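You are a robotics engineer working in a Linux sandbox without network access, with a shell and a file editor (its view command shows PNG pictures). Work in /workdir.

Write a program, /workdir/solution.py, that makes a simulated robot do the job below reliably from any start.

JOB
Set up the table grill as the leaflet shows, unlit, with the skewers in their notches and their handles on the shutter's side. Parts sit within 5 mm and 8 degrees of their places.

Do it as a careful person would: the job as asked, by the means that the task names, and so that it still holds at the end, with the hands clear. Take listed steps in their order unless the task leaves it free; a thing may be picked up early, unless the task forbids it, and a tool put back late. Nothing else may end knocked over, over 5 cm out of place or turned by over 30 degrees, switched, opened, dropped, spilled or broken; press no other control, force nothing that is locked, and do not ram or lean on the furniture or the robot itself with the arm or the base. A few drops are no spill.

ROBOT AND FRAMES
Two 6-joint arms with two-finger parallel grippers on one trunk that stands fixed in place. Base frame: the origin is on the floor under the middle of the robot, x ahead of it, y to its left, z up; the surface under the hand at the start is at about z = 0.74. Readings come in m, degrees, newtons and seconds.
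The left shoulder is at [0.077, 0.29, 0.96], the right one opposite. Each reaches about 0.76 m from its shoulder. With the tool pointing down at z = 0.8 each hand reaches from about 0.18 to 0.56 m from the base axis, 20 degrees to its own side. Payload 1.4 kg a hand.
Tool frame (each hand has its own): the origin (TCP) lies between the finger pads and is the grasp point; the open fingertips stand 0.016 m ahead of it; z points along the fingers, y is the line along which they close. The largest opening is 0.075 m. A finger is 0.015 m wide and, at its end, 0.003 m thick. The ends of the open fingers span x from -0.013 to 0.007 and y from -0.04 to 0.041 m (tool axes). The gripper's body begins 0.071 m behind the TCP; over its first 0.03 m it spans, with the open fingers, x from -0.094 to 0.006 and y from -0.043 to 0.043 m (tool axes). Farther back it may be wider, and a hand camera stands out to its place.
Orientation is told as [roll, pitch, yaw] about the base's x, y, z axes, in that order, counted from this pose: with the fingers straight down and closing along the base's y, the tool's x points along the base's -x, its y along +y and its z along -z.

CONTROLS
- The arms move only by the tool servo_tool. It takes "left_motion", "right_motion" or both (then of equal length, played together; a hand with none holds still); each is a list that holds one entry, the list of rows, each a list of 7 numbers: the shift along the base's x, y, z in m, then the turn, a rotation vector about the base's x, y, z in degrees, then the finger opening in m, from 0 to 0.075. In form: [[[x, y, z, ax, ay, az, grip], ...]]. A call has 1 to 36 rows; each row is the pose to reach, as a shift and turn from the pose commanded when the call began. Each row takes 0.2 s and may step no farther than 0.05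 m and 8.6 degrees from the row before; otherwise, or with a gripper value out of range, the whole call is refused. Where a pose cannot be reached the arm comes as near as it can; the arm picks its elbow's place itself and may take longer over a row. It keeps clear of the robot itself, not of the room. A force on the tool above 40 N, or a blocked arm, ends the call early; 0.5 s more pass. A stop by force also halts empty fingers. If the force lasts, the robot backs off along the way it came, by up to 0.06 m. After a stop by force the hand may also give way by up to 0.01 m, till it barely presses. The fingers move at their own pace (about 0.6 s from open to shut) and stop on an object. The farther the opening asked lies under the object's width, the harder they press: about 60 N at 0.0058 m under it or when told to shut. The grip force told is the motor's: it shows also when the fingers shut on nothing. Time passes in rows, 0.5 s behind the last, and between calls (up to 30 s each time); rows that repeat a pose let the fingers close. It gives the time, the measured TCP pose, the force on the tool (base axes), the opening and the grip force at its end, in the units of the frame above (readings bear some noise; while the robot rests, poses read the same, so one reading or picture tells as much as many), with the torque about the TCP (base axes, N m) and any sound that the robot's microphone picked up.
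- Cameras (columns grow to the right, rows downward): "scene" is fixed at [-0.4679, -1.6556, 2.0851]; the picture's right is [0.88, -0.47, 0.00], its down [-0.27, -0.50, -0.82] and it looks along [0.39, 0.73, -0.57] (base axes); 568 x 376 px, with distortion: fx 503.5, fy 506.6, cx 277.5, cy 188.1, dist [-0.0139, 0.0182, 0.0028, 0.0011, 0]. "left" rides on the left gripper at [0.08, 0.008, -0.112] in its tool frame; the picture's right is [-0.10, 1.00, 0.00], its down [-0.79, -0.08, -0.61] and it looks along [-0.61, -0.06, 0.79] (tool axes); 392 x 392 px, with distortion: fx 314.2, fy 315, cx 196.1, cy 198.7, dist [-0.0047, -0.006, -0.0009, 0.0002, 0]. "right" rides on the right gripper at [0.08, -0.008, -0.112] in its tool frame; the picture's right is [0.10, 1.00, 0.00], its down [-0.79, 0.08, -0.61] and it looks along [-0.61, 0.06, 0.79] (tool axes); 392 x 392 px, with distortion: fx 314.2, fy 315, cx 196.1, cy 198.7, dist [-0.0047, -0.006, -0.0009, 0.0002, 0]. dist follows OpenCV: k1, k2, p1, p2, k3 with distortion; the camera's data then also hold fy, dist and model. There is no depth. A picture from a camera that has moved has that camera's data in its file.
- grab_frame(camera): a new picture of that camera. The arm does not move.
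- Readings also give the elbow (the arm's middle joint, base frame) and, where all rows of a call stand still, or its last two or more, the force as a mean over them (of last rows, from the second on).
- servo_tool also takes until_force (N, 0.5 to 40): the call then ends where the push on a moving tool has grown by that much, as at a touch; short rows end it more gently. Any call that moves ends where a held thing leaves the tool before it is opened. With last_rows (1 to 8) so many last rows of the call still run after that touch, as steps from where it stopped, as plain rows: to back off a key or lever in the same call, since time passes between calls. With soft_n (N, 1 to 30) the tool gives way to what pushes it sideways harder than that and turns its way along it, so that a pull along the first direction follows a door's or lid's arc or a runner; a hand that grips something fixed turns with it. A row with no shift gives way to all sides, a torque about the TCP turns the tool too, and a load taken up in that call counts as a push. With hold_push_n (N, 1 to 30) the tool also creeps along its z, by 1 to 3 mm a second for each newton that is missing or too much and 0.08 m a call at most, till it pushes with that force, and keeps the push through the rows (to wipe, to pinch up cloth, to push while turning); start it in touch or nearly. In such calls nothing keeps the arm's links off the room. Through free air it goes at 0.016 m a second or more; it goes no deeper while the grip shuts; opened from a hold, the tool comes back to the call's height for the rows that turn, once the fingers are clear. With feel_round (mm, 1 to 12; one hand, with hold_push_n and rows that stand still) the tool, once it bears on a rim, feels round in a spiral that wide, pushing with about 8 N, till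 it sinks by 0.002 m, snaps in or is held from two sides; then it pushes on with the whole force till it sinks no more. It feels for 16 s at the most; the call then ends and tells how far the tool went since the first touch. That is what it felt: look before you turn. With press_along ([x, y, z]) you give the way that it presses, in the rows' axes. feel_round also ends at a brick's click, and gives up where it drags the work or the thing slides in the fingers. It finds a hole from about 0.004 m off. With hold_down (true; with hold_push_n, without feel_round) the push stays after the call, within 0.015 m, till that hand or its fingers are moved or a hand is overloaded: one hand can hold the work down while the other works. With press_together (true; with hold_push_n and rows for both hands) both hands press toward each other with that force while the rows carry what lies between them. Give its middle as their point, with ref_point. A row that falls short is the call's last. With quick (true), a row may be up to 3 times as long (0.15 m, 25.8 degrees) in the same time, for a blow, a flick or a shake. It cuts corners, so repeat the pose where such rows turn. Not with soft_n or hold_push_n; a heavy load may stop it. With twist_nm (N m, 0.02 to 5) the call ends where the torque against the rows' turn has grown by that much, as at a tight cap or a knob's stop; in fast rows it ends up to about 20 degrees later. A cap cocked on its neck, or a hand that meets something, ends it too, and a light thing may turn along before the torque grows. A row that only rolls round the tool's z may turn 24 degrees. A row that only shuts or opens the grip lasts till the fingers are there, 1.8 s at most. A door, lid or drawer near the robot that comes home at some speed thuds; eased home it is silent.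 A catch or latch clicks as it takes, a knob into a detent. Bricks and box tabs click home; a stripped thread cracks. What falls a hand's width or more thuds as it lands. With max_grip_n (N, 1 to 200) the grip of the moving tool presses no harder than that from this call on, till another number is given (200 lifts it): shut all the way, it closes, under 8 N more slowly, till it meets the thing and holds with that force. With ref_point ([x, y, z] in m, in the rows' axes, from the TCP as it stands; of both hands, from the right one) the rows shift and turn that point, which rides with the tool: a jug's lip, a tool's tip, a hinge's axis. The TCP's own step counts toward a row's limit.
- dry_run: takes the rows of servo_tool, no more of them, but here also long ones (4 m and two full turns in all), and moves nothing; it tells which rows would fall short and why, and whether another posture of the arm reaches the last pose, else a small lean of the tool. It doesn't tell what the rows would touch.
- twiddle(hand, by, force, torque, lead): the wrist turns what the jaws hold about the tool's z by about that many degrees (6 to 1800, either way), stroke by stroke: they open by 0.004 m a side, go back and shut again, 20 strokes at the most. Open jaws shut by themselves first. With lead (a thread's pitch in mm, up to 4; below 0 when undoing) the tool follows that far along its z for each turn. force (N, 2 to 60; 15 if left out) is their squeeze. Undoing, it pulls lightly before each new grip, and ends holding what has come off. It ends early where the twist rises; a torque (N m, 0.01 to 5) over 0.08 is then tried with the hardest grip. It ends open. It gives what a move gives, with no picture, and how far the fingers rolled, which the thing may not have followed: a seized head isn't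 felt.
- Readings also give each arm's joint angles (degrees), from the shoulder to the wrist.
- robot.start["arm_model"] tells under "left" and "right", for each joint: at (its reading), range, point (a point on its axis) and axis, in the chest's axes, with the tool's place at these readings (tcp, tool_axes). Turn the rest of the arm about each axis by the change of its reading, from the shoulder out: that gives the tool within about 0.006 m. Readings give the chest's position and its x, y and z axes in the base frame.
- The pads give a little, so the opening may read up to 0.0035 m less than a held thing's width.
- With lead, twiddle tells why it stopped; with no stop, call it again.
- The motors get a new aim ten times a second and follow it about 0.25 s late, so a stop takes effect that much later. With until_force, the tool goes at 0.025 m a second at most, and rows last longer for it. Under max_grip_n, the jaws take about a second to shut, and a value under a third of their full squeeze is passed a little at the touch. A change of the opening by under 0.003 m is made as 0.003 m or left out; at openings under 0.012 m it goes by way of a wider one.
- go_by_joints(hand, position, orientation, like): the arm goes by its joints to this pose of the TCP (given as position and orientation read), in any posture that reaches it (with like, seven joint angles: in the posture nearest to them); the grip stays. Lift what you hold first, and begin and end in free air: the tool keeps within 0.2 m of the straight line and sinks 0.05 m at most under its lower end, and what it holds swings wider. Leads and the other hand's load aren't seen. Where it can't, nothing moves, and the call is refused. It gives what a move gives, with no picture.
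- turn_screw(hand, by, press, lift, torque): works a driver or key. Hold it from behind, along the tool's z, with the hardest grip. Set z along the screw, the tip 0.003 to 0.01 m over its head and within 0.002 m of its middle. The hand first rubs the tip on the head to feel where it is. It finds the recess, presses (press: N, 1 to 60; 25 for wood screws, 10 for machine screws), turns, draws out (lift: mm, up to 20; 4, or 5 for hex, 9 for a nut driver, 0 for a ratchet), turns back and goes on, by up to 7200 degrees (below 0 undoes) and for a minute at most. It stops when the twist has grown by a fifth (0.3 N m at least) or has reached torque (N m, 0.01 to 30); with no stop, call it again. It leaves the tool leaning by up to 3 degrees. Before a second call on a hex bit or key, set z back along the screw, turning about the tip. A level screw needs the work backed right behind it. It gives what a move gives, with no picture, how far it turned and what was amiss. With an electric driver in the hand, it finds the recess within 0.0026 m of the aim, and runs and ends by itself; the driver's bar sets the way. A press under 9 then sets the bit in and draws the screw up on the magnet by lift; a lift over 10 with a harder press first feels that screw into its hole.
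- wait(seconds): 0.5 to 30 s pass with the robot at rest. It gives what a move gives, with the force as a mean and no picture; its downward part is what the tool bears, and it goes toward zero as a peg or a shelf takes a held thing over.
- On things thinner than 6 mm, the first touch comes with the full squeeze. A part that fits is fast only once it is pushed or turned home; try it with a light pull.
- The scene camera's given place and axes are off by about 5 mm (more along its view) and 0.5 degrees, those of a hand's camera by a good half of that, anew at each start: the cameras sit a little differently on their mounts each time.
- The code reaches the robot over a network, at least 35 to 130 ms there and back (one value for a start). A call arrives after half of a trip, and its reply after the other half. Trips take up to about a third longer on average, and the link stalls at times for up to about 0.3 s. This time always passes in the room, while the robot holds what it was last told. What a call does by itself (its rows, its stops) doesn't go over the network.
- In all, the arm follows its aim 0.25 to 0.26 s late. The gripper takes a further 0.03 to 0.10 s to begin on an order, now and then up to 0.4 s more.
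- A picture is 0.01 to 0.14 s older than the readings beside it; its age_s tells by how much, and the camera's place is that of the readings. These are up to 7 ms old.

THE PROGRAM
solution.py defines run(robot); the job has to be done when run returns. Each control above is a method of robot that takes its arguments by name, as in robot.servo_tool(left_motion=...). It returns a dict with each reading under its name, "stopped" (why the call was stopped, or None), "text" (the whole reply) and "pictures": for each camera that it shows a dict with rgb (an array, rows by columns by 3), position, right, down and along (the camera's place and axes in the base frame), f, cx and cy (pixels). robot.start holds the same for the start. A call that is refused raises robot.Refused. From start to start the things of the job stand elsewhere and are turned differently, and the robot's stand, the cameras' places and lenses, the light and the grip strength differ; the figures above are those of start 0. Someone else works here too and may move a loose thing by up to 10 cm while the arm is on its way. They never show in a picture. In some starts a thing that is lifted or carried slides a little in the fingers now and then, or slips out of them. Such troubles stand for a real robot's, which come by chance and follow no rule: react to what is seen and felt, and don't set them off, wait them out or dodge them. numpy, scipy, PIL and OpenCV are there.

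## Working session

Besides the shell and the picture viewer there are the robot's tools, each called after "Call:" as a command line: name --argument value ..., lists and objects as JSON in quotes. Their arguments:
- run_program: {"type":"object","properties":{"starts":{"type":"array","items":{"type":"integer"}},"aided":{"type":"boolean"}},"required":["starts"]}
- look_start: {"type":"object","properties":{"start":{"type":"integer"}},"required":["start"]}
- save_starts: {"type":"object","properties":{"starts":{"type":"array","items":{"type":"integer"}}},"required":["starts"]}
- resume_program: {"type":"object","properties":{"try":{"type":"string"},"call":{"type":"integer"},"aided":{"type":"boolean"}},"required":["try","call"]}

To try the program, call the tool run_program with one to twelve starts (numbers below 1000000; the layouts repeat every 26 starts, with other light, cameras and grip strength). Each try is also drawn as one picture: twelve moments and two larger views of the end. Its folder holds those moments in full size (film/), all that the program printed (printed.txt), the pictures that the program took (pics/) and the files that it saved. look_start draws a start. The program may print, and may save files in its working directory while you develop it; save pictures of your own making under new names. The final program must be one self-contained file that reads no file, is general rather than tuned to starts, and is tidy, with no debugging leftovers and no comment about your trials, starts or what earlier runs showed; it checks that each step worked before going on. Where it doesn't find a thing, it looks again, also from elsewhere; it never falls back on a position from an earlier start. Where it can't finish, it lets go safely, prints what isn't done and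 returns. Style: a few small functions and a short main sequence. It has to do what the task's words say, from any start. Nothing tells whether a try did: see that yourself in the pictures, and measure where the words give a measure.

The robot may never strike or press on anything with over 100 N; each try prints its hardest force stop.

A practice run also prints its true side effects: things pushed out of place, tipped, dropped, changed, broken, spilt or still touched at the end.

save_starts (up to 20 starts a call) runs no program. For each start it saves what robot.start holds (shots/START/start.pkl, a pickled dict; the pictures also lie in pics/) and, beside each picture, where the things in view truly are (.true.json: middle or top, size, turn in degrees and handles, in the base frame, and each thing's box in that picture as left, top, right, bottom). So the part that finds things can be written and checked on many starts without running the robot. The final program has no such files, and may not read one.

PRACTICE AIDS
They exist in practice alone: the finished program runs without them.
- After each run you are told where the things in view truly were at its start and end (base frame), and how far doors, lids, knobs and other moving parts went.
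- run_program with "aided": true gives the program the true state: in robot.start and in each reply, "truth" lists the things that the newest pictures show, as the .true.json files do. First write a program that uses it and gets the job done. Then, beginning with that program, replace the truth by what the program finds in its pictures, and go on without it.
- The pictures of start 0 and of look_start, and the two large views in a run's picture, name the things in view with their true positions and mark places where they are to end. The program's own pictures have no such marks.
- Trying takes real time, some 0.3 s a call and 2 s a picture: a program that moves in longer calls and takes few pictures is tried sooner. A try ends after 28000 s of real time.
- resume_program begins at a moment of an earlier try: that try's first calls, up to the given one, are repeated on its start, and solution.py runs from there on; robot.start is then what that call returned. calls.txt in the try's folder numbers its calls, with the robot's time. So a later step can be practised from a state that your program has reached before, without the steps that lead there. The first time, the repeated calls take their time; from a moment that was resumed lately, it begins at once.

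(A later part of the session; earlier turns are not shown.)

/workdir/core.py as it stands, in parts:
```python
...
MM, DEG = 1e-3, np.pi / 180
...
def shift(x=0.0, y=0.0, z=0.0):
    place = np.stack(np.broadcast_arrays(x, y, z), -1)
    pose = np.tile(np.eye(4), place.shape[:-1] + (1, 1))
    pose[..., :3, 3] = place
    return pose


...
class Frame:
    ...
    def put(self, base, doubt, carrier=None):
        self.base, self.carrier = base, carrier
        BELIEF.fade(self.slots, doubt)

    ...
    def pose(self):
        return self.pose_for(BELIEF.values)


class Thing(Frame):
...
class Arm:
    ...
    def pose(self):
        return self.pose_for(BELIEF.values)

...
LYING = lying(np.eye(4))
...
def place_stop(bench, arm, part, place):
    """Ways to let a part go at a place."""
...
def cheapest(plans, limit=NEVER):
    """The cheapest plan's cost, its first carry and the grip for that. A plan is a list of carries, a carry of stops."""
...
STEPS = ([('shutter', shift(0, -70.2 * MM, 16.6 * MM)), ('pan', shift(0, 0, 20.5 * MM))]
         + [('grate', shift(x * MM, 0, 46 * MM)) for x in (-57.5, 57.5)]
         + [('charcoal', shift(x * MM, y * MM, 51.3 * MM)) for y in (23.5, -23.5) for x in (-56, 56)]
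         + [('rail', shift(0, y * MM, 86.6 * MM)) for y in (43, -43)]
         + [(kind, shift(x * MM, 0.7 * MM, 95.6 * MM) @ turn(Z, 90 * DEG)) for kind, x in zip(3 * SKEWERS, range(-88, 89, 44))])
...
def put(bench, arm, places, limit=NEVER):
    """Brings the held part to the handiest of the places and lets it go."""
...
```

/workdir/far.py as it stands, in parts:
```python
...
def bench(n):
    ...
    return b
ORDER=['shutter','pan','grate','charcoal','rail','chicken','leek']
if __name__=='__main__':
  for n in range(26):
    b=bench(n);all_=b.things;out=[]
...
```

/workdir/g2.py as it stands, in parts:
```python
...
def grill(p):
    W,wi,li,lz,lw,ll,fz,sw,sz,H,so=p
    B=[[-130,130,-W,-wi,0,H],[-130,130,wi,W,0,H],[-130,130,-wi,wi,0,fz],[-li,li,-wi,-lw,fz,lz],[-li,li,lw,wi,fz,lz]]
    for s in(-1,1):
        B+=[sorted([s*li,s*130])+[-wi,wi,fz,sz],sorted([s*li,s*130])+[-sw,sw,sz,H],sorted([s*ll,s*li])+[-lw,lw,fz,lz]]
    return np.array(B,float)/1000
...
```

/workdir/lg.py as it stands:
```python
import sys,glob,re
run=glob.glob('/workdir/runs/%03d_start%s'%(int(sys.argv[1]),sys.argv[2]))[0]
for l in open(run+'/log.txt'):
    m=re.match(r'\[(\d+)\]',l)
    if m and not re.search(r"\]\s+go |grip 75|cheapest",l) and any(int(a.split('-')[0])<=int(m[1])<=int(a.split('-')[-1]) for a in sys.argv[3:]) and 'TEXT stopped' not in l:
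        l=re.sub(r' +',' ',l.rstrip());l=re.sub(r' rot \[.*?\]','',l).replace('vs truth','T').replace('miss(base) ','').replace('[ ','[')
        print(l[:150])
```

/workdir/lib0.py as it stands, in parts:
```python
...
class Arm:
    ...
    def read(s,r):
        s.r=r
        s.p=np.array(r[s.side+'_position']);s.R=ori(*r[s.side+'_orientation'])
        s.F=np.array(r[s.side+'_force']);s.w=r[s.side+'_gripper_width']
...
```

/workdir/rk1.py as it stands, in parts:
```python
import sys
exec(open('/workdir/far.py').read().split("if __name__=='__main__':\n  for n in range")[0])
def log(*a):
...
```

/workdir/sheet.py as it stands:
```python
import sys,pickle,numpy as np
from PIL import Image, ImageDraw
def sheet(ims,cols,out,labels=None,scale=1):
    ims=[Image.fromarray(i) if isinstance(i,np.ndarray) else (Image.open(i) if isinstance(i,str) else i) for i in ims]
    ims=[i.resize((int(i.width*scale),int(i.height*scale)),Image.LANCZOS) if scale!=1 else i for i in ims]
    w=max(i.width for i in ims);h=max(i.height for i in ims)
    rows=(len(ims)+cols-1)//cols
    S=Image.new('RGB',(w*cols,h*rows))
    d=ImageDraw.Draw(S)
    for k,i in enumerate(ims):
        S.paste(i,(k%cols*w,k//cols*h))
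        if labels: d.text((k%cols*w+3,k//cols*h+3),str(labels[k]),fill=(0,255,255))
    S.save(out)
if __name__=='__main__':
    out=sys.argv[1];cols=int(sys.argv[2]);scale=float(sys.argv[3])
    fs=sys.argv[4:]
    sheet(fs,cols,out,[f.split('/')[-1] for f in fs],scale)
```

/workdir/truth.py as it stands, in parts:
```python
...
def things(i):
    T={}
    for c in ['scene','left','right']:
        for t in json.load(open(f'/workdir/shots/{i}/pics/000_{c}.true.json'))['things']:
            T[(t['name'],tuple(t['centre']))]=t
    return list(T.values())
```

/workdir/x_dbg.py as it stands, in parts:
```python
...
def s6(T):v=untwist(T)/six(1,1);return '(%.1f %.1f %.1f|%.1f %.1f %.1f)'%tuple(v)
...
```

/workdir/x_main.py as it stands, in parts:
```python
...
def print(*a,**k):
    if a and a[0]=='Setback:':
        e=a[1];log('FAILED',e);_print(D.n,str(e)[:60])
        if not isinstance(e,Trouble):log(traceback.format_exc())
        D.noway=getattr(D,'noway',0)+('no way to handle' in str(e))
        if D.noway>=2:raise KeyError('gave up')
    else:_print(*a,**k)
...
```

```bash
cd /workdir; cat > pc.py <<'EOF'
# place costs of the charcoal per layout, with the grill moved off by some mm
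import sys
exec(open('/workdir/far.py').read().split("if __name__=='__main__':\n  for n in range")[0])
def log(*a):pass
for n in map(int,sys.argv[1:]):
    b=bench(n);p=[t for t in b.things if t.kind=='charcoal'][0];g=b.grill.pose;o=[]
    for k,pl in STEPS[4:6]:b.things.append(Thing(k,pl,LYING,b.grill))
    for dx in(0,10):
        b.grill.put(shift(dx*MM)@g,LYING)
        o.append([round(float(min(cheapest([[(place_stop(b,a,p,b.grill.pose@pl),)]],30)[0] for a in b.arms)),1) for k,pl in STEPS[6:8]])
    print(n,s6(g),o,flush=True)
EOF
export OMP_NUM_THREADS=1; (timeout 560 python pc.py 0 1 2 3 4 5 6 7 8 9 10 11 12 > /tmp/o1 2>&1 &  timeout 560 python pc.py 13 14 15 16 17 18 19 20 21 22 23 24 25 > /tmp/o2 2>&1; wait); cat /tmp/o1 /tmp/o2
```

```text
0 (465.4 13.0 740.0|0.0 0.0 -90.0) [[0.0, 0.0], [0.0, 0.0]]
1 (515.4 63.0 740.0|0.0 0.0 -90.0) [[0.0, 0.4], [0.2, 0.7]]
2 (466.4 62.0 740.0|0.0 0.0 -90.0) [[0.0, 0.0], [0.0, 0.0]]
3 (516.4 -37.0 740.0|0.0 0.0 -90.0) [[0.6, 0.2], [0.7, 0.4]]
4 (465.4 213.0 740.0|0.0 0.0 -90.0) [[0.0, 0.0], [0.0, 0.0]]
5 (515.4 113.0 740.0|0.0 0.0 -90.0) [[0.0, 0.2], [0.1, 0.4]]
6 (466.4 62.0 740.0|0.0 0.0 -90.0) [[0.0, 0.0], [0.0, 0.0]]
7 (516.4 62.0 740.0|0.0 0.0 -90.0) [[0.0, 0.7], [0.2, 0.7]]
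8 (616.4 -37.0 740.0|0.0 0.0 -90.0) [[13.0, 11.4], [inf, 12.4]]
9 (516.4 -37.0 740.0|0.0 0.0 -90.0) [[0.6, 0.2], [0.7, 0.4]]
10 (466.4 113.0 740.0|0.0 0.0 -90.0) [[0.0, 0.0], [0.0, 0.0]]
11 (515.4 63.0 740.0|0.0 0.0 -90.0) [[0.0, 0.4], [0.2, 0.7]]
12 (415.4 63.0 740.0|0.0 0.0 -90.0) [[0.0, 0.0], [0.0, 0.0]]
13 (565.4 13.0 740.0|0.0 0.0 -90.0) [[3.1, 4.1], [4.3, 6.6]]
14 (390.8 408.8 740.0|0.0 0.0 -45.0) [[0.0, 0.0], [0.0, 0.0]]
15 (516.4 -37.0 740.0|0.0 0.0 -90.0) [[0.6, 0.2], [0.7, 0.4]]
16 (616.4 -37.0 740.0|0.0 0.0 -90.0) [[13.0, 11.4], [inf, 12.4]]
17 (465.4 13.0 740.0|0.0 0.0 -90.0) [[0.0, 0.0], [0.0, 0.0]]
18 (565.4 13.0 740.0|0.0 0.0 -90.0) [[3.1, 4.1], [4.3, 6.6]]
19 (465.4 113.0 740.0|0.0 0.0 -90.0) [[0.0, 0.0], [0.0, 0.0]]
20 (466.4 -37.0 740.0|0.0 0.0 -90.0) [[0.0, 0.0], [0.0, 0.0]]
21 (465.4 63.0 740.0|0.0 0.0 -90.0) [[0.0, 0.0], [0.0, 0.0]]
22 (426.8 373.8 740.0|0.0 0.0 -45.0) [[0.0, 0.0], [0.0, 0.0]]
```

```bash
cd /workdir; for s in 112 120; do echo == $s; grep -E "FAILED|PLACED|RAKE|pushed|SEARCH|barred|after|STOPPED|slide|things" runs/025_start$s/log.txt | sed 's/ \+/ /g' | cut -c1-170; done
```

```text
== 112
[40] things Counter({'charcoal': 4, 'chicken': 3, 'grate': 2, 'rail': 2, 'leek': 2, 'leaflet': 1, 'pan': 1, 'platter': 1, 'holder': 1, 'shutter': 1}) 21s
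[68] PLACED shutter (0.7 0.8 0.2|0.2 0.1 -0.0) True
[68] barred 0
[95] PLACED pan (0.4 -0.9 0.3|-0.2 -0.4 -0.4) True
[95] barred 0
[122] PLACED grate (1.8 1.3 -0.1|0.0 -0.2 0.2) True
[122] barred 0
[150] PLACED grate (-2.0 0.1 -0.3|-0.1 0.0 0.0) True
[150] barred 0
[181] PLACED charcoal (-0.8 5.3 -0.1|1.6 0.6 1.5) False
[210] STOPPED stopped in row 5 (right hand): the held thing left the tool; the commanded pose is now the measured one
[210] FAILED stopped in row 5 (right hand): the held thing left the tool; the commanded pose is now the measured one
[319] things Counter({'charcoal': 3, 'chicken': 3, 'grate': 2, 'rail': 2, 'leek': 2, 'leaflet': 1, 'pan': 1, 'shutter': 1, 'platter': 1, 'holder': 1}) 34s
[326] SEARCH charcoal (-63.0 30.0 51.3|0.0 0.0 175.0)
[363] PLACED charcoal (-0.9 4.2 -0.2|-1.3 -4.8 -178.9) False
[392] PLACED charcoal (-6.0 2.1 0.1|2.1 -5.8 -178.6) False
[401] STOPPED stopped in row 4 (right hand): the held thing left the tool; the commanded pose is now the measured one
[401] FAILED stopped in row 4 (right hand): the held thing left the tool; the commanded pose is now the measured one
[513] things Counter({'charcoal': 3, 'chicken': 3, 'grate': 2, 'rail': 2, 'leek': 2, 'leaflet': 1, 'pan': 1, 'shutter': 1, 'platter': 1, 'holder': 1}) 35s
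[520] SEARCH charcoal (-66.0 33.0 51.3|0.0 0.0 5.0)
[537] STOPPED stopped in row 1 (left hand): the held thing left the tool; the commanded pose is now the measured one
[537] FAILED stopped in row 1 (left hand): the held thing left the tool; the commanded pose is now the measured one
[580] things Counter({'charcoal': 4, 'chicken': 3, 'grate': 2, 'rail': 2, 'leek': 2, 'leaflet': 1, 'pan': 1, 'shutter': 1, 'platter': 1, 'holder': 1}) 10s
[591] STOPPED stopped in row 1 (left hand): the held thing left the tool; the commanded pose is now the measured one
[591] FAILED stopped in row 1 (left hand): the held thing left the tool; the commanded pose is now the measured one
[636] things Counter({'charcoal': 4, 'chicken': 3, 'grate': 2, 'rail': 2, 'leek': 2, 'leaflet': 1, 'pan': 1, 'shutter': 1, 'platter': 1, 'holder': 1}) 12s
[647] STOPPED stopped in row 1 (left hand): the held thing left the tool; the commanded pose is now the measured one
[647] FAILED stopped in row 1 (left hand): the held thing left the tool; the commanded pose is now the measured one
[690] things Counter({'charcoal': 4, 'chicken': 3, 'grate': 2, 'rail': 2, 'leek': 2, 'leaflet': 1, 'pan': 1, 'shutter': 1, 'platter': 1, 'holder': 1}) 12s
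[700] STOPPED stopped in row 1 (right hand): the held thing left the tool; the commanded pose is now the measured one
[700] FAILED stopped in row 1 (right hand): the held thing left the tool; the commanded pose is now the measured one
[748] things Counter({'charcoal': 4, 'chicken': 3, 'grate': 2, 'rail': 2, 'leek': 2, 'leaflet': 1, 'pan': 1, 'shutter': 1, 'platter': 1, 'holder': 1}) 14s
[756] FAILED the charcoal was not gripped well
== 120
[47] things Counter({'charcoal': 4, 'chicken': 3, 'grate': 2, 'rail': 2, 'leek': 2, 'leaflet': 1, 'pan': 1, 'platter': 1, 'holder': 1, 'shutter': 1}) 25s
[73] PLACED shutter (-1.3 0.0 0.2|-0.5 -0.0 0.5) True
[73] barred 0
[98] FAILED the pan lies awkwardly in the hand
[149] things Counter({'charcoal': 4, 'chicken': 3, 'grate': 2, 'rail': 2, 'leek': 2, 'leaflet': 1, 'shutter': 1, 'pan': 1, 'platter': 1, 'holder': 1}) 17s
[149] barred 0
[181] PLACED pan (1.6 0.2 -0.7|-0.1 0.1 0.1) True
[181] barred 0
[209] PLACED grate (0.3 0.5 -0.1|0.2 0.1 0.1) True
[209] barred 0
[220] STOPPED stopped in row 5 (right hand): the held thing left the tool; the commanded pose is now the measured one
[220] FAILED stopped in row 5 (right hand): the held thing left the tool; the commanded pose is now the measured one
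[256] things Counter({'charcoal': 4, 'chicken': 3, 'grate': 2, 'rail': 2, 'leek': 2, 'leaflet': 1, 'shutter': 1, 'pan': 1, 'platter': 1, 'holder': 1}) 10s
[256] barred 0
[285] PLACED grate (-0.3 -0.4 0.1|-0.0 0.1 0.1) True
[285] barred 1
[285] after (41.0 0.0 0.0|-0.0 0.0 16.8) 15 45.0
[293] slide short [-15.8 -47.8 0. ]
[294] slide short [-14.5 -44.9 0. ]
[295] slide short [-13.7 -41.9 0. ]
[296] slide short [ -9.5 -32.5 0. ]
[297] slide short [ -8.1 -28.3 0. ]
[298] slide short [ -4.1 -20.9 0. ]
[299] slide short [ -0.9 -15.2 0. ]
[314] STOPPED stopped in row 5 (right hand): the held thing left the tool; the commanded pose is now the measured one
[314] FAILED stopped in row 5 (right hand): the held thing left the tool; the commanded pose is now the measured one
[354] things Counter({'charcoal': 4, 'chicken': 3, 'grate': 2, 'rail': 2, 'leek': 2, 'leaflet': 1, 'shutter': 1, 'pan': 1, 'platter': 1, 'holder': 1}) 11s
[354] barred 1
[354] after (26.0 0.0 0.0|-0.0 0.0 10.7) 25 55.0
[361] slide short [ -4.9 -31.5 0. ]
[362] slide short [ -4.7 -29.5 0. ]
[363] slide short [ -2.2 -25.3 0. ]
[364] slide short [ 0.8 -18.9 0. ]
[365] slide short [ 0.4 -16.1 0. ]
[366] slide short [ -0.2 -11.7 0. ]
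[367] slide short [-0.8 -6.5 0. ]
[402] PLACED charcoal (2.3 -3.5 0.5|4.3 0.5 -0.1) False
[430] PLACED charcoal (-0.3 -0.3 -0.1|-3.6 0.3 -3.2) True
[430] barred 0
[461] PLACED charcoal (5.3 -1.3 -0.1|0.1 -2.7 -172.3) False
[493] PLACED charcoal (-0.1 4.4 0.1|2.0 -1.7 -179.2) False
[525] PLACED charcoal (7.8 5.3 -0.4|-0.4 1.1 176.7) False
[552] PLACED charcoal (-0.6 3.5 0.3|0.8 -0.6 -174.8) True
[552] barred 0
[576] PLACED charcoal (0.1 -0.0 -0.0|-0.0 -0.0 -0.0) False
[576] barred 0
[608] PLACED charcoal (2.8 2.4 0.1|-0.3 4.7 -175.7) False
[626] FAILED the grill is not where it was
[675] things Counter({'charcoal': 4, 'chicken': 3, 'grate': 2, 'rail': 2, 'leek': 2, 'leaflet': 1, 'shutter': 1, 'pan': 1, 'platter': 1, 'holder': 1}) 10s
[675] barred 1
[675] after (-13.0 -22.5 0.0|-0.0 0.0 7.4) 20 50.0
[683] slide short [-19.3 1.8 -0. ]
[684] slide short [-12.6 3. -0. ]
[685] slide short [-3.3 4.5 -0. ]
[686] slide short [-0.5 4. -0. ]
[687] slide short [ 1.4 1.9 -0. ]
[725] PLACED charcoal (10.6 -2.9 4.9|4.6 4.4 1.2) False
[738] FAILED the grill is not where it was
[743] STOPPED stopped in row 5 (left hand): the held thing left the tool; the commanded pose is now the measured one
[743] FAILED stopped in row 5 (left hand): the held thing left the tool; the commanded pose is now the measured one
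[864] things Counter({'charcoal': 3, 'chicken': 3, 'grate': 2, 'rail': 2, 'leek': 2, 'leaflet': 1, 'shutter': 1, 'pan': 1, 'platter': 1, 'holder': 1}) 39s
[870] SEARCH charcoal
[870] barred 0
[877] FAILED something is in the way to the charcoal
[989] things Counter({'charcoal': 3, 'chicken': 3, 'grate': 2, 'rail': 2, 'leek': 2, 'leaflet': 1, 'shutter': 1, 'pan': 1, 'platter': 1, 'holder': 1}) 41s
[995] SEARCH charcoal
[995] barred 0
[1028] PLACED charcoal (-0.0 0.0 0.0|0.0 -0.0 0.0) False
[1028] barred 0
[1079] FAILED the charcoal does not go into its place
[1200] things Counter({'charcoal': 3, 'chicken': 3, 'grate': 2, 'rail': 2, 'leek': 2, 'leaflet': 1, 'shutter': 1, 'pan': 1, 'platter': 1, 'holder': 1}) 37s
[1206] SEARCH charcoal
[1206] barred 0
[1256] FAILED the charcoal does not go into its place
[1390] things Counter({'charcoal': 3, 'chicken': 3, 'grate': 2, 'rail': 2, 'leek': 2, 'leaflet': 1, 'shutter': 1, 'pan': 1, 'platter': 1, 'holder': 1}) 47s
[1396] SEARCH charcoal
[1396] barred 0
[1448] FAILED the charcoal does not go into its place
```

```bash
cd /workdir; python lg.py 025 112 150-212 326-402 | grep -v "loc . grill" | cut -c1-150
```

```text
[150] inspect grate 0.85 (-2.1 0.1 -0.3|-0.1 0.0 0.0)
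[150] inspected grate 0.85/0.86 err [0.4 -0.5 -0.3] tilt 0 TRUE [-1. 0.6 0. ] yaw 0 tilt 0
[150] PLACED grate (-2.0 0.1 -0.3|-0.1 0.0 0.0) True
[150] CHECKPOINT 11 cpu 58 wall 388
[150] barred 0
[151] grip 32.0 -> 31.7
[153] loc r charcoal 1.00 54 moved (-2.7 1.4 -0.2|0.0 0.1 -0.6) T [-0.6 -2.9 0.6] tilt 0
[154] move [-3.5 1.1 0.9] F [-0.5 -0.4 0.8]
[155] loc r charcoal 0.94 65 moved (1.4 0.6 -0.3|-0.1 0.1 -0.0) T [-1.3 -1.8 0.5] tilt 0
[156] move [-0.5 1. -1.3] F [2.7 -1.3 0.2]
[157] move [1.6 -1.1 1.9] F [-1.2 0.1 0.2]
[158] grip 0.0 -> 23.2
[159] move [0.7 -0.8 -5.1] F [0.5 -0.3 -1.9]
[161] loc r charcoal 1.00 49 moved (-0.8 0.5 -0.1|-0.8 1.2 -0.3) T [0.7 -0.8 -0. ] tilt 22
[161] release (0.0 -0.0 2.0|8.0 0.0 -0.0) opening 33
[163] move [0.1 -1. -0.9] F [0. 0.1 0.8]
[164] loc r charcoal 0.85/0.98* 47 moved (0.2 -0.1 -0.5|-0.2 3.2 1.9) T [-0.3 -0.6 1.3] tilt 23
[165] move [1.4 0.2 0. ] F [-4.2 -1.9 -0.3]
[166] move [0.5 -0. 0.2] F [1.4 0.9 1.5]
[167] move [1.8 0.8 0.9] F [4.1 2.9 2. ]
[168] loc r charcoal 0.86/0.95* 47 moved (-2.7 -0.2 -0.4|0.5 -0.5 0.7) T [-2.5 -1.2 0.5] tilt 27
[168] bottom charcoal [-3.3 2.5 0.6] top 1.0
[169] move [2.2 0.7 0. ] F [4.3 2.7 2. ]
[169] nudged [-0.9 2.6 0.9]
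[170] move [0.3 -0.1 0.2] F [5.1 2.5 0.1]
[170] nudged [0.1 0.3 1.1]
[170] before release TRUE [-1. 1.1 2.2] yaw 0 tilt 27
[171] grip 32.9 -> 33.1
[172] opened TRUE [1. 1.1 0.2] yaw -7 tilt 0
[173] grip 32.9 -> 33.1
[174] move [-1.2 -1.2 -2.4] F [-0.1 -0.4 -0.9]
[177] inspect charcoal 0.79 (0.2 4.7 -0.0|-2.4 -0.0 1.5)
[179] inspect charcoal 0.73 (2.6 2.0 0.5|7.9 0.3 -6.2)
[181] inspect charcoal 0.78 (0.7 6.0 0.1|1.7 0.6 1.5)
[181] inspected charcoal 0.78/0.77/0.82 err [-0.2 4.6 -0.1] tilt 0 TRUE [1. 1.1 0.2] yaw -7 tilt 0
[181] PLACED charcoal (-0.8 5.3 -0.1|1.6 0.6 1.5) False
[181] CHECKPOINT 11 cpu 77 wall 469
[182] grip 32.0 -> 31.7
[184] loc r charcoal 0.73 58 moved (-1.0 -1.6 -0.9|0.5 1.0 -1.2) T [-0.8 3. -0.9] tilt 0
[185] move [-0.2 0.7 3.9] F [-1.4 0.6 0.6]
[186] loc r charcoal 0.75 58 moved (0.1 -0.8 -0.1|-0.2 0.3 -0.4) T [-0.8 2.5 -1. ] tilt 0
[187] move [-0.2 -0.6 -0.3] F [-4.4 -1.9 -0.4]
[188] move [1.4 0. 1.3] F [-2.8 -0.9 0.7]
[189] grip 0.0 -> 22.3
[190] move [-3.6 -3.3 -10. ] F [-2. -0.3 -2.3]
[192] loc r charcoal 0.89*/0.91 52 moved (0.1 -0.3 -0.2|0.3 0.2 -0.2) T [-0.5 -2.8 6.1] tilt 18
[192] release (0.0 -0.0 -1.0|-0.0 -0.0 -0.0) opening 33
[194] move [-0. 0.2 0.4] F [-0.7 0.7 0.7]
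[195] loc r charcoal 0.88*/0.87 52 moved (-0.0 0.2 -0.1|0.1 -0.0 0.6) T [3.1 -0.3 4. ] tilt 19
[196] move [-0.6 -0.2 -1.4] F [2.4 0.6 0.7]
[197] move [2.3 1.3 2.4] F [-1.2 -0.4 1.6]
[198] move [5.1 1.5 6. ] F [-5.5 -3.2 2.5]
[199] move [-0.6 -1.8 -5.8] F [-0.6 0.2 -2.1]
[201] loc r charcoal 0.89*/0.91 52 moved (-0.1 -0.2 -0.2|1.1 0.5 0.6) T [0.3 -3. 5.5] tilt 19
[201] release (-0.0 -0.0 -1.0|-0.0 -0.0 -0.0) opening 33
[203] move [-2.4 -1.2 -3.3] F [1.7 0.7 0.1]
[204] loc r charcoal 0.91*/0.95 52 moved (0.0 0.1 -0.0|-0.2 -0.1 0.1) T [3.9 -0.3 4.1] tilt 16
[205] move [1.2 0.5 -0.5] F [-5.2 -1.7 0.4]
[206] move [1.6 0.9 2.7] F [6.8 3.2 0.2]
[207] move [3.6 2. 5.6] F [-5.3 -2.8 2.6]
[208] loc r charcoal 0.92*/0.91 51 moved (0.0 0.1 -0.0|-0.1 -0.3 -0.1) T [3.5 -1.5 2.7] tilt 18
[208] bottom charcoal [-1.9 3.7 7.1] top 7.3
[209] move [0.6 0.1 0.1] F [-6.2 -2.4 -1.9]
[210] STOPPED stopped in row 5 (right hand): the held thing left the tool; the commanded pose is now the measured one
[210] TROUBLE in go : stopped in row 5 (right hand): the held thing left the tool; the commanded pose is now the measured one
[210] FAILED stopped in row 5 (right hand): the held thing left the tool; the commanded pose is now the measured one
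[212] grip 8.0 -> 7.9
[326] SEARCH charcoal (-63.0 30.0 51.3|0.0 0.0 175.0)
[328] inspect charcoal 0.94 (-4.0 1.4 -0.0|-1.5 -0.0 -0.1)
[330] inspect charcoal 0.78 (-3.2 -1.1 0.6|-3.2 -0.6 -1.4)
[332] inspect charcoal 0.80 (-2.9 -1.3 0.3|-2.7 -0.7 -0.6)
[332] inspected charcoal 0.80/0.83/0.84 err [-1. -0. -0.9] tilt 75 TRUE [-3. 7.1 1.2] yaw -5 tilt 75
[332] CHECKPOINT 11 cpu 121 wall 811
[333] grip 32.0 -> 32.0
[335] loc r charcoal 0.89 60 moved (-0.5 0.6 -0.1|-0.3 0.2 0.3) T [-0.7 -0.7 -1. ] tilt 75
[336] move [-1.2 -1.2 -0.4] F [-5.7 -1.6 -0.5]
[337] loc r charcoal 0.96 63 moved (0.3 -0.1 0.1|-0.2 -0.0 0.1) T [-0.9 -0.3 -0.9] tilt 75
[338] move [2.5 1.1 1.4] F [-5.1 -2.3 1.3]
[339] move [0.6 -0.4 0.9] F [-4.7 -1.8 1.4]
[340] grip 0.0 -> 21.2
[341] move [-2.2 -0.8 -6.1] F [-0.6 0.9 -1.8]
[343] loc r charcoal 0.93 52 moved (1.3 -0.2 -0.1|0.4 0.0 -0.3) T [1.5 1. 0.1] tilt 79
[343] release (0.0 -0.0 2.0|-0.0 -6.3 179.9) opening 33
[345] move [-2.7 -1.9 -0.3] F [-0.2 0.7 0.2]
[346] loc r charcoal 0.98 53 moved (0.2 -0.1 0.0|0.0 -0.1 0.1) T [1.8 0.6 -1.5] tilt 76
[347] move [-0.2 -0.8 -1.7] F [0.2 -0.4 0.1]
[348] move [-0.2 -0.2 0.4] F [-3.7 -2. 0.7]
[349] move [2.2 0.3 1.4] F [-5.9 -1.7 -0.1]
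[350] loc r charcoal 0.94 52 moved (0.2 0.0 -0.0|-0.0 -0.2 0.2) T [-0.8 0.2 -0.8] tilt 75
[350] bottom charcoal [-0.1 2.5 1.3] top 1.4
[351] move [0.7 0.8 -2.3] F [5.9 1.7 0.4]
[351] nudged [-1.1 1. -0.7]
[352] move [0.5 -0.3 0.1] F [5.1 2.5 -0.9]
[352] nudged [0.3 0.5 -0.5]
[352] before release TRUE [0. 1.1 4.2] yaw 1 tilt 75
[353] grip 32.7 -> 33.1
[354] opened TRUE [0. -0.9 1.2] yaw 1 tilt 75
[355] grip 32.7 -> 33.1
[356] move [-0.2 0.8 -2.3] F [0.5 0. -2.3]
[359] inspect charcoal 0.94 (1.5 3.6 -0.1|-0.7 0.1 2.2)
[361] inspect charcoal 0.82 (1.2 -4.5 -0.2|0.1 -0.4 0.3)
[363] inspect charcoal 0.79 (0.9 -4.2 -0.1|3.1 -0.9 1.1)
[363] inspected charcoal 0.79/0.79/0.79 err [-0.8 5.8 -1.4] tilt 75 TRUE [0. -0.9 1.2] yaw 1 tilt 75
[363] PLACED charcoal (-0.9 4.2 -0.2|-1.3 -4.8 -178.9) False
[363] CHECKPOINT 11 cpu 129 wall 864
[364] grip 32.0 -> 32.2
[366] loc r charcoal 0.87 59 moved (-0.5 0.7 -0.1|-1.4 0.0 0.0) T [-0.4 4.9 -1.4] tilt 75
[367] move [-0.7 -0. -0.2] F [-5. -1.9 0.6]
[368] loc r charcoal 0.90 60 moved (-0.5 0.2 -0.1|-0.1 -0.1 0.0) T [-0.1 4.6 -1.5] tilt 75
[369] move [0.4 -1.4 0. ] F [-3.8 -2. 0.9]
[370] move [2.7 -0.5 1. ] F [-5.7 -1.3 0.2]
[371] grip 0.0 -> 22.3
[372] move [-0.6 0.6 0.9] F [-2.1 -1. -0.3]
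[374] loc r charcoal 0.97 49 moved (0.6 -0.3 0.3|0.3 0.4 0.3) T [-1.1 0.9 -2.7] tilt 77
[374] release (-0.0 0.0 2.0|-0.0 0.0 180.0) opening 34
[376] move [0.1 0.3 -0.9] F [0.7 0.7 -0.1]
[377] loc r charcoal 0.98 50 moved (0.2 -0.0 0.2|0.2 0.2 -0.1) T [2.5 3.2 -4.1] tilt 71
[378] move [0. -0.5 1.4] F [-0.1 0. 1.2]
[379] move [0.6 -0.2 -0.3] F [-2.7 -1.6 -0.3]
[380] move [0. -0.2 -0.4] F [-4.4 -0.7 -0.1]
[381] loc r charcoal 0.98 49 moved (-0.1 -0.0 0.1|-0.1 -0.0 0.0) T [4.1 2.6 -3.5] tilt 71
[381] bottom charcoal [0.2 -0.6 -0.3] top -0.3
[381] before release TRUE [-4. -2.9 5.2] yaw 2 tilt 71
[382] grip 33.8 -> 33.5
[383] opened TRUE [-5. 3.1 1.2] yaw 1 tilt 103
[384] grip 33.8 -> 33.5
[385] move [2.1 0.9 -2.9] F [0.1 0.2 -1. ]
[388] inspect charcoal 0.98 (5.4 -2.9 0.1|1.0 0.2 1.8)
[390] inspect charcoal 0.85 (4.8 -2.6 0.0|4.1 0.8 1.7)
[392] inspect charcoal 0.85 (4.7 -2.7 -0.0|3.8 1.4 1.2)
[392] inspected charcoal 0.85/0.87 err [-0.1 0.4 -1.2] tilt 103 TRUE [-5. 3.1 1.2] yaw 0 tilt 103
[392] PLACED charcoal (-6.0 2.1 0.1|2.1 -5.8 -178.6) False
[392] CHECKPOINT 11 cpu 136 wall 916
[393] grip 32.0 -> 31.7
[395] loc r charcoal 0.96 62 moved (-0.1 0.2 0.0|0.3 0.1 0.1) T [-0. 0.3 -1.2] tilt 103
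[396] move [1.8 0.5 0.5] F [-4.5 -1.9 0.3]
[397] loc r charcoal 0.84 63 moved (0.5 0.4 -0.1|-0.9 0.1 -0.0) T [-0.2 0.1 -1.2] tilt 103
[398] move [-2. -0.1 -1.7] F [-3.6 -2.3 0.9]
[399] move [1.7 1.3 1.2] F [-6. -2.3 0.9]
[400] grip 0.0 -> 24.3
[401] STOPPED stopped in row 4 (right hand): the held thing left the tool; the commanded pose is now the measured one
[401] TROUBLE in move : stopped in row 4 (right hand): the held thing left the tool; the commanded pose is now the measured one
[401] FAILED stopped in row 4 (right hand): the held thing left the tool; the commanded pose is now the measured one
```

```bash
cd /workdir; cat ov.py; S=0.6 python ov.py 025 112 177 179 181 359 361 363
```

```text
import sys,glob,os
from sheet import sheet
run=glob.glob('/workdir/runs/%03d_start%s'%(int(sys.argv[1]),sys.argv[2]))[0]
scale=float(os.environ.get('S',0.55));fs=[];lb=[]
for a in sys.argv[3:]:
    raw=a.endswith('r');a=a.rstrip('r');lo,hi=(a.split('-')*2)[:2]
    for n in range(int(lo),int(hi)+1):
        f=glob.glob('%s/ov/%03d.jpg'%(run,n)) if not raw else []
        f=f if not raw else glob.glob('%s/pics/%03d_[lr]*.png'%(run,n))
        if f:fs.append(f[0]);lb.append(n)
from PIL import Image
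s=int(784*scale)
sheet([Image.open(f).resize((s,s),Image.LANCZOS) for f in fs],min(len(fs),max(1,1600//s)),'/workdir/view/a.png',lb)
```

View /workdir/view/a.png

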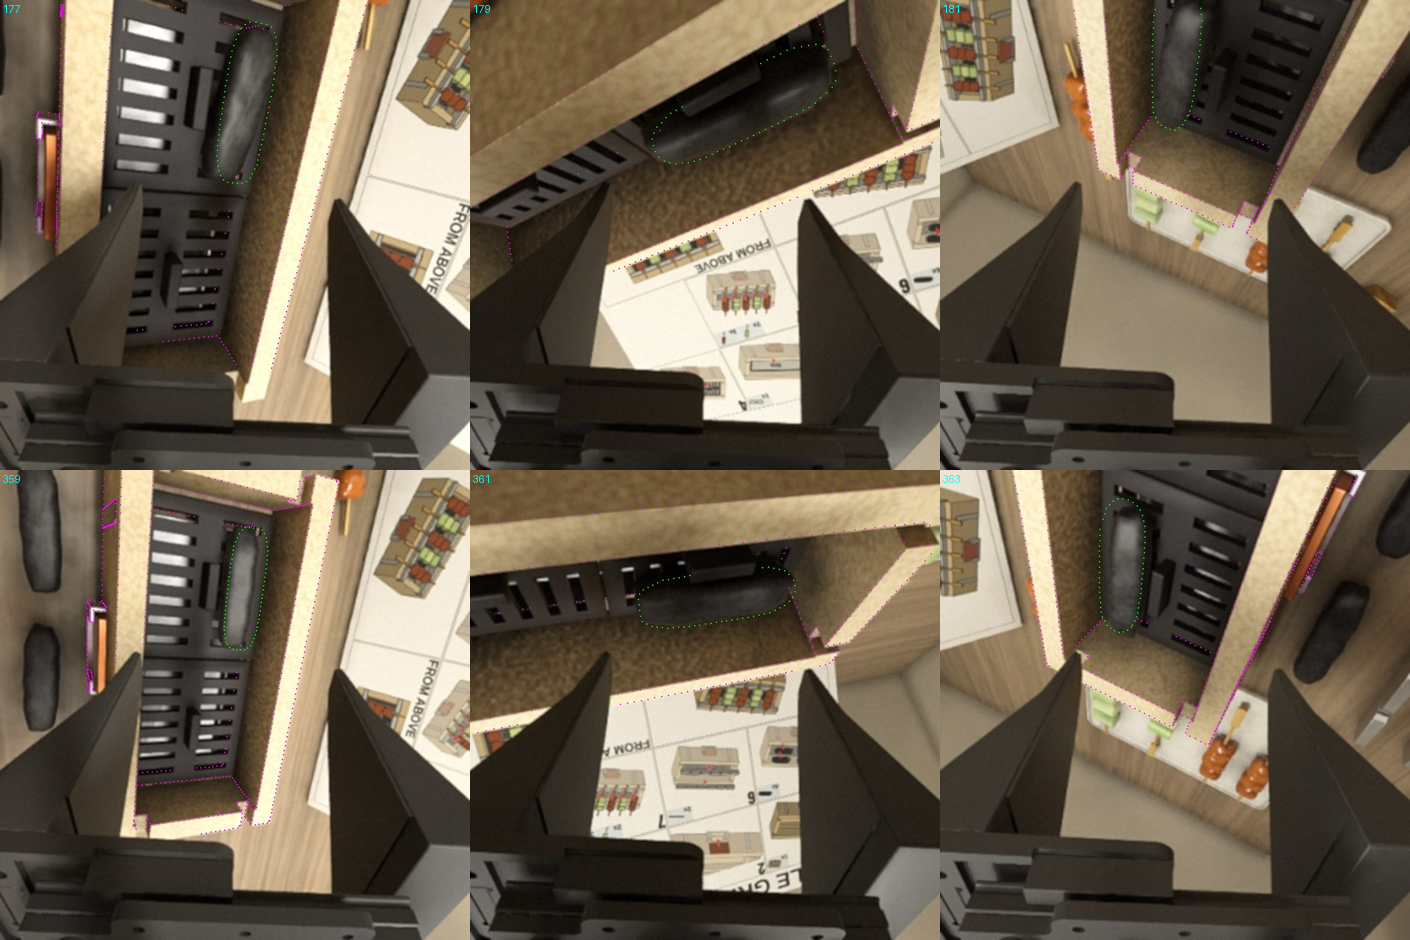

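```bash
cd /workdir; for s in 127 94 101; do echo == $s; grep -E "FAILED|PLACED|RAKE|pushed|SEARCH|barred|after|slide" runs/025_start$s/log.txt | grep -v "barred 0" | sed 's/ \+/ /g' | cut -c1-170; done
```

```text
== 127
[65] PLACED shutter (0.4 0.0 0.1|0.0 -1.2 -179.9) True
[77] STOPPED stopped in row 5 (right hand): the force on the tool passed its limit at 40 N (the readings are from after the stop); the commanded pose is now the measured 
[77] TROUBLE in move : stopped in row 5 (right hand): the force on the tool passed its limit at 40 N (the readings are from after the stop); the commanded pose is now the
[77] FAILED stopped in row 5 (right hand): the force on the tool passed its limit at 40 N (the readings are from after the stop); the commanded pose is now the measured o
[79] STOPPED stopped in row 8 (right hand): the force on the tool passed its limit at 40 N (the readings are from after the stop); the commanded pose is now the measured 
[79] TROUBLE in move : stopped in row 8 (right hand): the force on the tool passed its limit at 40 N (the readings are from after the stop); the commanded pose is now the
[79] FAILED stopped in row 8 (right hand): the force on the tool passed its limit at 40 N (the readings are from after the stop); the commanded pose is now the measured o
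[160] PLACED pan (-0.0 0.0 -0.0|0.0 0.0 -180.0) False
[204] PLACED pan (-2.2 0.2 0.3|0.3 0.0 0.1) True
[233] PLACED grate (1.9 -1.3 -0.2|-0.1 0.3 -180.0) True
[236] FAILED the grate is not where it was
[319] PLACED grate (0.5 0.0 -0.0|0.0 -0.1 -0.4) True
[348] PLACED charcoal (-1.9 2.7 0.2|0.4 -1.5 175.4) True
[351] FAILED the charcoal is not where it was
[420] PLACED charcoal (0.7 1.4 0.1|-0.3 2.3 -178.7) True
[443] PLACED charcoal (0.0 0.0 -0.0|-0.0 0.0 180.0) False
[449] FAILED the charcoal is not where it was
[507] PLACED charcoal (-0.0 0.0 0.0|0.0 -0.0 -0.0) False
[521] FAILED no way to handle the charcoal
[606] PLACED charcoal (-0.9 1.9 0.1|-3.4 -0.0 -5.8) True
[606] RAKE goals (732.0 -88.0 740.0|0.0 -0.0 27.8) (736.8 -101.9 740.0|0.0 -0.0 19.6) (744.0 -105.8 740.0|0.0 -0.0 30.6)
[615] RAKE charcoal (761.0 20.5 740.0|-0.0 -0.0 70.1) left 0.28125 4.9122643 (-26.2 0.0 29.1|178.4 -0.0 23.6)
[620] pushed [-24.6 -67.7 -0. ] to (743.9 -26.5 740.0|-0.0 -0.0 70.1) rail [ 15.1 -88.9 -43.2]
[623] pushed -> (767.7 7.5 740.0|-0.0 -0.1 22.9) err [ 0.4 -2.1 0. ] tilt 0 rail (16.0 -0.2 34.1|-177.8 0.2 -23.7)
[628] pushed [ -0. -52. 0.] to (767.7 -16.2 740.0|-0.1 -0.1 54.7) rail [ 8.3 -90.6 -41.6]
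[631] pushed -> (779.5 -11.8 740.0|0.0 -0.1 55.9) err [ 6.6 4. -0.1] tilt 0 rail (16.1 -0.3 33.9|-177.6 0.1 -23.3)
[631] FAILED no way to handle the rail
== 94
[143] PLACED shutter (-0.6 1.1 0.1|1.2 -0.1 0.5) True
[170] PLACED pan (-0.2 -0.2 0.6|-0.2 -0.5 -0.3) True
[198] PLACED grate (2.7 1.3 0.1|0.1 0.1 -0.3) True
[200] FAILED the grate is not where it was
[301] PLACED grate (-1.6 -0.9 -0.0|0.0 0.0 0.2) True
[301] barred 1
[301] after (22.5 -13.0 0.0|-0.0 0.0 16.6) 17.266846 45.0
[309] slide short [ -2.9 -19.2 0. ]
[310] slide short [ -1.3 -16.2 0. ]
[311] slide short [ -0.8 -14.1 0. ]
[312] slide short [ -0.3 -12.3 0. ]
[313] slide short [ -0.1 -10.3 0. ]
[314] STOPPED stopped in row 22 (left hand): the force on the tool passed its limit at 40 N (the readings are from after the stop); the commanded pose is now the measured
[314] TROUBLE in move : stopped in row 22 (left hand): the force on the tool passed its limit at 40 N (the readings are from after the stop); the commanded pose is now th
[314] FAILED stopped in row 22 (left hand): the force on the tool passed its limit at 40 N (the readings are from after the stop); the commanded pose is now the measured 
[425] barred 1
[425] after (26.0 0.0 0.0|-0.0 -0.0 10.7) 22.269646 50.0
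[433] slide short [ -2.2 -31.8 0. ]
[434] slide short [ -1.7 -29.4 0. ]
[435] slide short [ 2.7 -23.5 0. ]
[436] slide short [ 2.9 -21.3 0. ]
[437] slide short [ 2.4 -19.2 0. ]
[438] slide short [ 2. -17. 0.]
[439] slide short [ 7.7 -7.8 0. ]
[476] PLACED charcoal (3.2 6.2 -0.1|0.7 0.6 0.1) False
[484] FAILED stopped in row 1 (right hand): the held thing left the tool; the commanded pose is now the measured one
[563] PLACED charcoal (-9.4 2.5 0.3|2.1 0.6 0.3) False
[588] PLACED charcoal (-0.3 1.3 -0.0|-0.1 0.0 0.1) False
[624] PLACED charcoal (-0.4 0.6 -0.1|-2.0 -0.1 1.4) True
[653] PLACED charcoal (-3.0 0.8 -0.0|-2.3 -0.0 1.7) True
[688] PLACED charcoal (10.1 1.3 0.2|-1.0 0.4 -2.3) False
[722] PLACED charcoal (7.0 -3.6 -3.3|-3.9 -3.7 -1.4) False
[754] PLACED charcoal (0.4 0.8 -0.1|-0.5 -0.1 1.4) True
[766] FAILED no way to handle the charcoal
[898] FAILED no way to handle the charcoal
== 101
[71] PLACED shutter (3.9 -3.6 -0.0|-0.0 -0.7 -179.9) True
[105] PLACED pan (-0.4 -0.7 -0.1|0.0 -0.1 -0.1) False
[153] FAILED the pan does not go into its place
[244] PLACED pan (-0.1 0.0 -0.0|0.0 -0.0 180.0) False
[291] FAILED the pan does not go into its place
[357] FAILED the pan was not gripped well
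[444] FAILED the pan does not go into its place
[531] PLACED pan (2.5 1.2 -0.5|-0.7 0.2 0.4) True
[559] PLACED grate (3.1 1.2 -0.1|0.4 0.0 -179.5) True
[588] PLACED grate (1.0 0.2 -0.0|-0.1 -0.1 -0.2) True
[622] PLACED charcoal (1.7 3.7 0.4|-1.4 -5.7 174.8) True
[655] PLACED charcoal (2.2 2.5 0.3|-0.2 -0.3 -178.1) False
[687] PLACED charcoal (2.0 2.6 0.7|-0.2 3.3 -177.1) True
[713] PLACED charcoal (0.0 -0.0 -0.0|0.0 0.0 180.0) False
[725] FAILED no way to handle the charcoal
[813] PLACED charcoal (1.0 3.2 0.1|-3.9 -0.3 -8.1) False
[813] FAILED no way to handle the charcoal
```

```bash
cd /workdir; python lg.py 025 127 55-82 | cut -c1-150; echo; python lg.py 025 94 296-316 | cut -c1-150
```

```text
[55] loc l shutter 0.84*/0.87 87 moved (0.4 -0.2 0.1|-0.0 0.1 -0.1) T [-1.3 0.7 -1.9] tilt 16
[55] loc l grill 0.94 451 moved (0.4 0.5 -0.1|-0.0 -0.0 0.0) T [1.8 -8.4 -0. ]
[56] move [-1.4 0.9 0. ] F [-0.9 0.1 0. ]
[57] move [-0.9 0.7 -2.5] F [-4.6 1.7 0.3]
[58] move [-1.3 -2.8 0.2] F [-3.8 2. -0.1]
[58] inside [3.5 -1.4 0.1] top 0.4
[59] move [-1.3 -1.3 0.8] F [-4.2 2.2 -0.7]
[60] loc l shutter 0.94 78 moved (-0.2 -0.1 -0.1|-0.1 -0.0 0.1) T [1.2 -1.4 -1.3] tilt 14
[60] loc l grill 0.92*/0.92 336 moved (1.5 -0.6 -0.3|-0.0 0.1 -0.1) T [1.7 -8.4 -0. ]
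[60] bottom shutter [0.9 -0. 1.1] top 1.2
[60] before release TRUE [1. -3.2 21.9] yaw 0 tilt 14
[61] grip 10.7 -> 10.4
[62] move [2.4 -2.9 1.1] F [1.4 -0.8 -1. ]
[65] loc l grill 0.95 528 moved (1.6 -0.2 0.8|0.1 -0.1 -0.1) T [1.7 -8.6 -0. ]
[65] inspect shutter 0.98 (-0.2 -0.1 0.1|0.8 -0.0 0.1)
[65] inspected shutter 0.98 err [0.3 -0.5 0.2] tilt 0 TRUE [-0. 0.8 -0.1] yaw 0 tilt 0
[65] PLACED shutter (0.4 0.0 0.1|0.0 -1.2 -179.9) True
[65] CHECKPOINT 14 cpu 31 wall 175
[65] barred 0
[68] loc r pan 0.85*/0.75 614 moved (3.0 -1.8 -1.2|-0.7 0.5 -0.0) T [5.7 -1.9 0.2] tilt 0
[69] grip 25.5 -> 25.9
[71] loc r pan 0.93 488 moved (-0.1 -0.3 -1.0|0.3 -0.3 -0.1) T [6.3 -1.7 0.2] tilt 0
[71] loc r grate 0.97 188 moved (0.6 -1.8 -0.2|0.1 0.3 0.4) T [6.7 -3.2 0.1] tilt 0
[71] loc r chicken 0.85*/0.75 71 moved (0.8 -2.2 1.0|0.0 -0.1 -0.2) T [-0. 0.3 0.2] tilt 0
[71] loc r leek 0.78*/0.80 144 moved (0.2 -0.1 0.6|-0.1 0.0 -0.0) T [2.1 -0.6 0.5] tilt 0
[72] move [0.9 1. 2.2] F [-7.6 0.1 1.2]
[73] loc r pan 0.81*/0.85 445 moved (1.2 0.1 0.4|-0.0 0.0 0.1) T [6.1 -2.5 0.2] tilt 0
[74] move [1.1 0.3 -2.1] F [-6.2 -0.6 -0.7]
[75] move [1.1 -0.6 2. ] F [-8.1 -0.2 0.6]
[76] grip 0.0 -> 5.6
[77] STOPPED stopped in row 5 (right hand): the force on the tool passed its limit at 40 N (the readings are from after the stop); the commanded pose 
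[77] TROUBLE in move : stopped in row 5 (right hand): the force on the tool passed its limit at 40 N (the readings are from after the stop); the comma
[77] FAILED stopped in row 5 (right hand): the force on the tool passed its limit at 40 N (the readings are from after the stop); the commanded pose i
[79] STOPPED stopped in row 8 (right hand): the force on the tool passed its limit at 40 N (the readings are from after the stop); the commanded pose 
[79] TROUBLE in move : stopped in row 8 (right hand): the force on the tool passed its limit at 40 N (the readings are from after the stop); the comma
[79] FAILED stopped in row 8 (right hand): the force on the tool passed its limit at 40 N (the readings are from after the stop); the commanded pose i
[81] move [-10.8 -0.5 -7.9] F [6.6 -0.3 -1.4]

[296] loc r grate 0.00 0 moved (-0.0 0.0 0.0|0.0 -0.0 0.0) T [1.4 0.6 0.3] tilt 1
[296] loc r grill 0.80 163 moved (1.0 -0.4 -0.5|-0.0 -0.3 -0.0) T [-7.3 5.4 -0.1]
[296] bottom grate [-0.8 0.6 1.5] top 2.3
[296] before release TRUE [0. -0.4 2. ] yaw 0 tilt 1
[297] grip 43.2 -> 42.8
[298] move [9.8 3.5 4.1] F [-0.8 0.7 -2. ]
[301] loc r grill 0.93 233 moved (1.0 1.1 0.2|0.1 -0.2 -0.2) T [-7.3 5.3 -0.1]
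[301] inspect grate 0.88 (-1.7 -0.8 -0.1|0.0 0.0 0.2)
[301] inspected grate 0.88/0.88 err [-0.3 -0.3 -0. ] tilt 0 TRUE [0. -0.4 0. ] yaw 0 tilt 0
[301] PLACED grate (-1.6 -0.9 -0.0|0.0 0.0 0.2) True
[301] CHECKPOINT 11 cpu 113 wall 765
[301] barred 1
[301] after (22.5 -13.0 0.0|-0.0 0.0 16.6) 17.266846 45.0
[302] grip 32.0 -> 32.1
[305] loc l grill 0.92*/0.93 414 moved (2.6 -1.2 1.3|-0.2 -0.3 0.0) T [-7.4 5.2 -0.1]
[306] move [1.1 -2.5 0.5] F [-4.5 1.6 -0.3]
[307] move [-0.4 0.8 -2.2] F [4. -1.4 0.2]
[308] grip 0.0 -> 16.0
[309] move [2.9 19.2 -2.1] F [4.6 14.3 9.7]
[309] slide short [-2.9 -19.2 0. ]
[310] move [2.9 27. -2.7] F [-0.9 20.9 10.4]
[310] slide short [-1.3 -16.2 0. ]
[311] move [3.3 35.9 -3.6] F [0.6 23.8 15.7]
[311] slide short [-0.8 -14.1 0. ]
[312] move [3.4 45.1 -4.1] F [-1. 27.3 17.3]
[312] slide short [-0.3 -12.3 0. ]
[313] move [3.5 54.1 -5.1] F [-1.7 29. 20.7]
[313] slide short [-0.1 -10.3 0. ]
[314] STOPPED stopped in row 22 (left hand): the force on the tool passed its limit at 40 N (the readings are from after the stop); the commanded pose
[314] TROUBLE in move : stopped in row 22 (left hand): the force on the tool passed its limit at 40 N (the readings are from after the stop); the comm
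[314] FAILED stopped in row 22 (left hand): the force on the tool passed its limit at 40 N (the readings are from after the stop); the commanded pose 
[315] grip 26.2 -> 26.2
[316] move [0.4 -2.3 -2.4] F [3.8 -2.3 -0.7]
```

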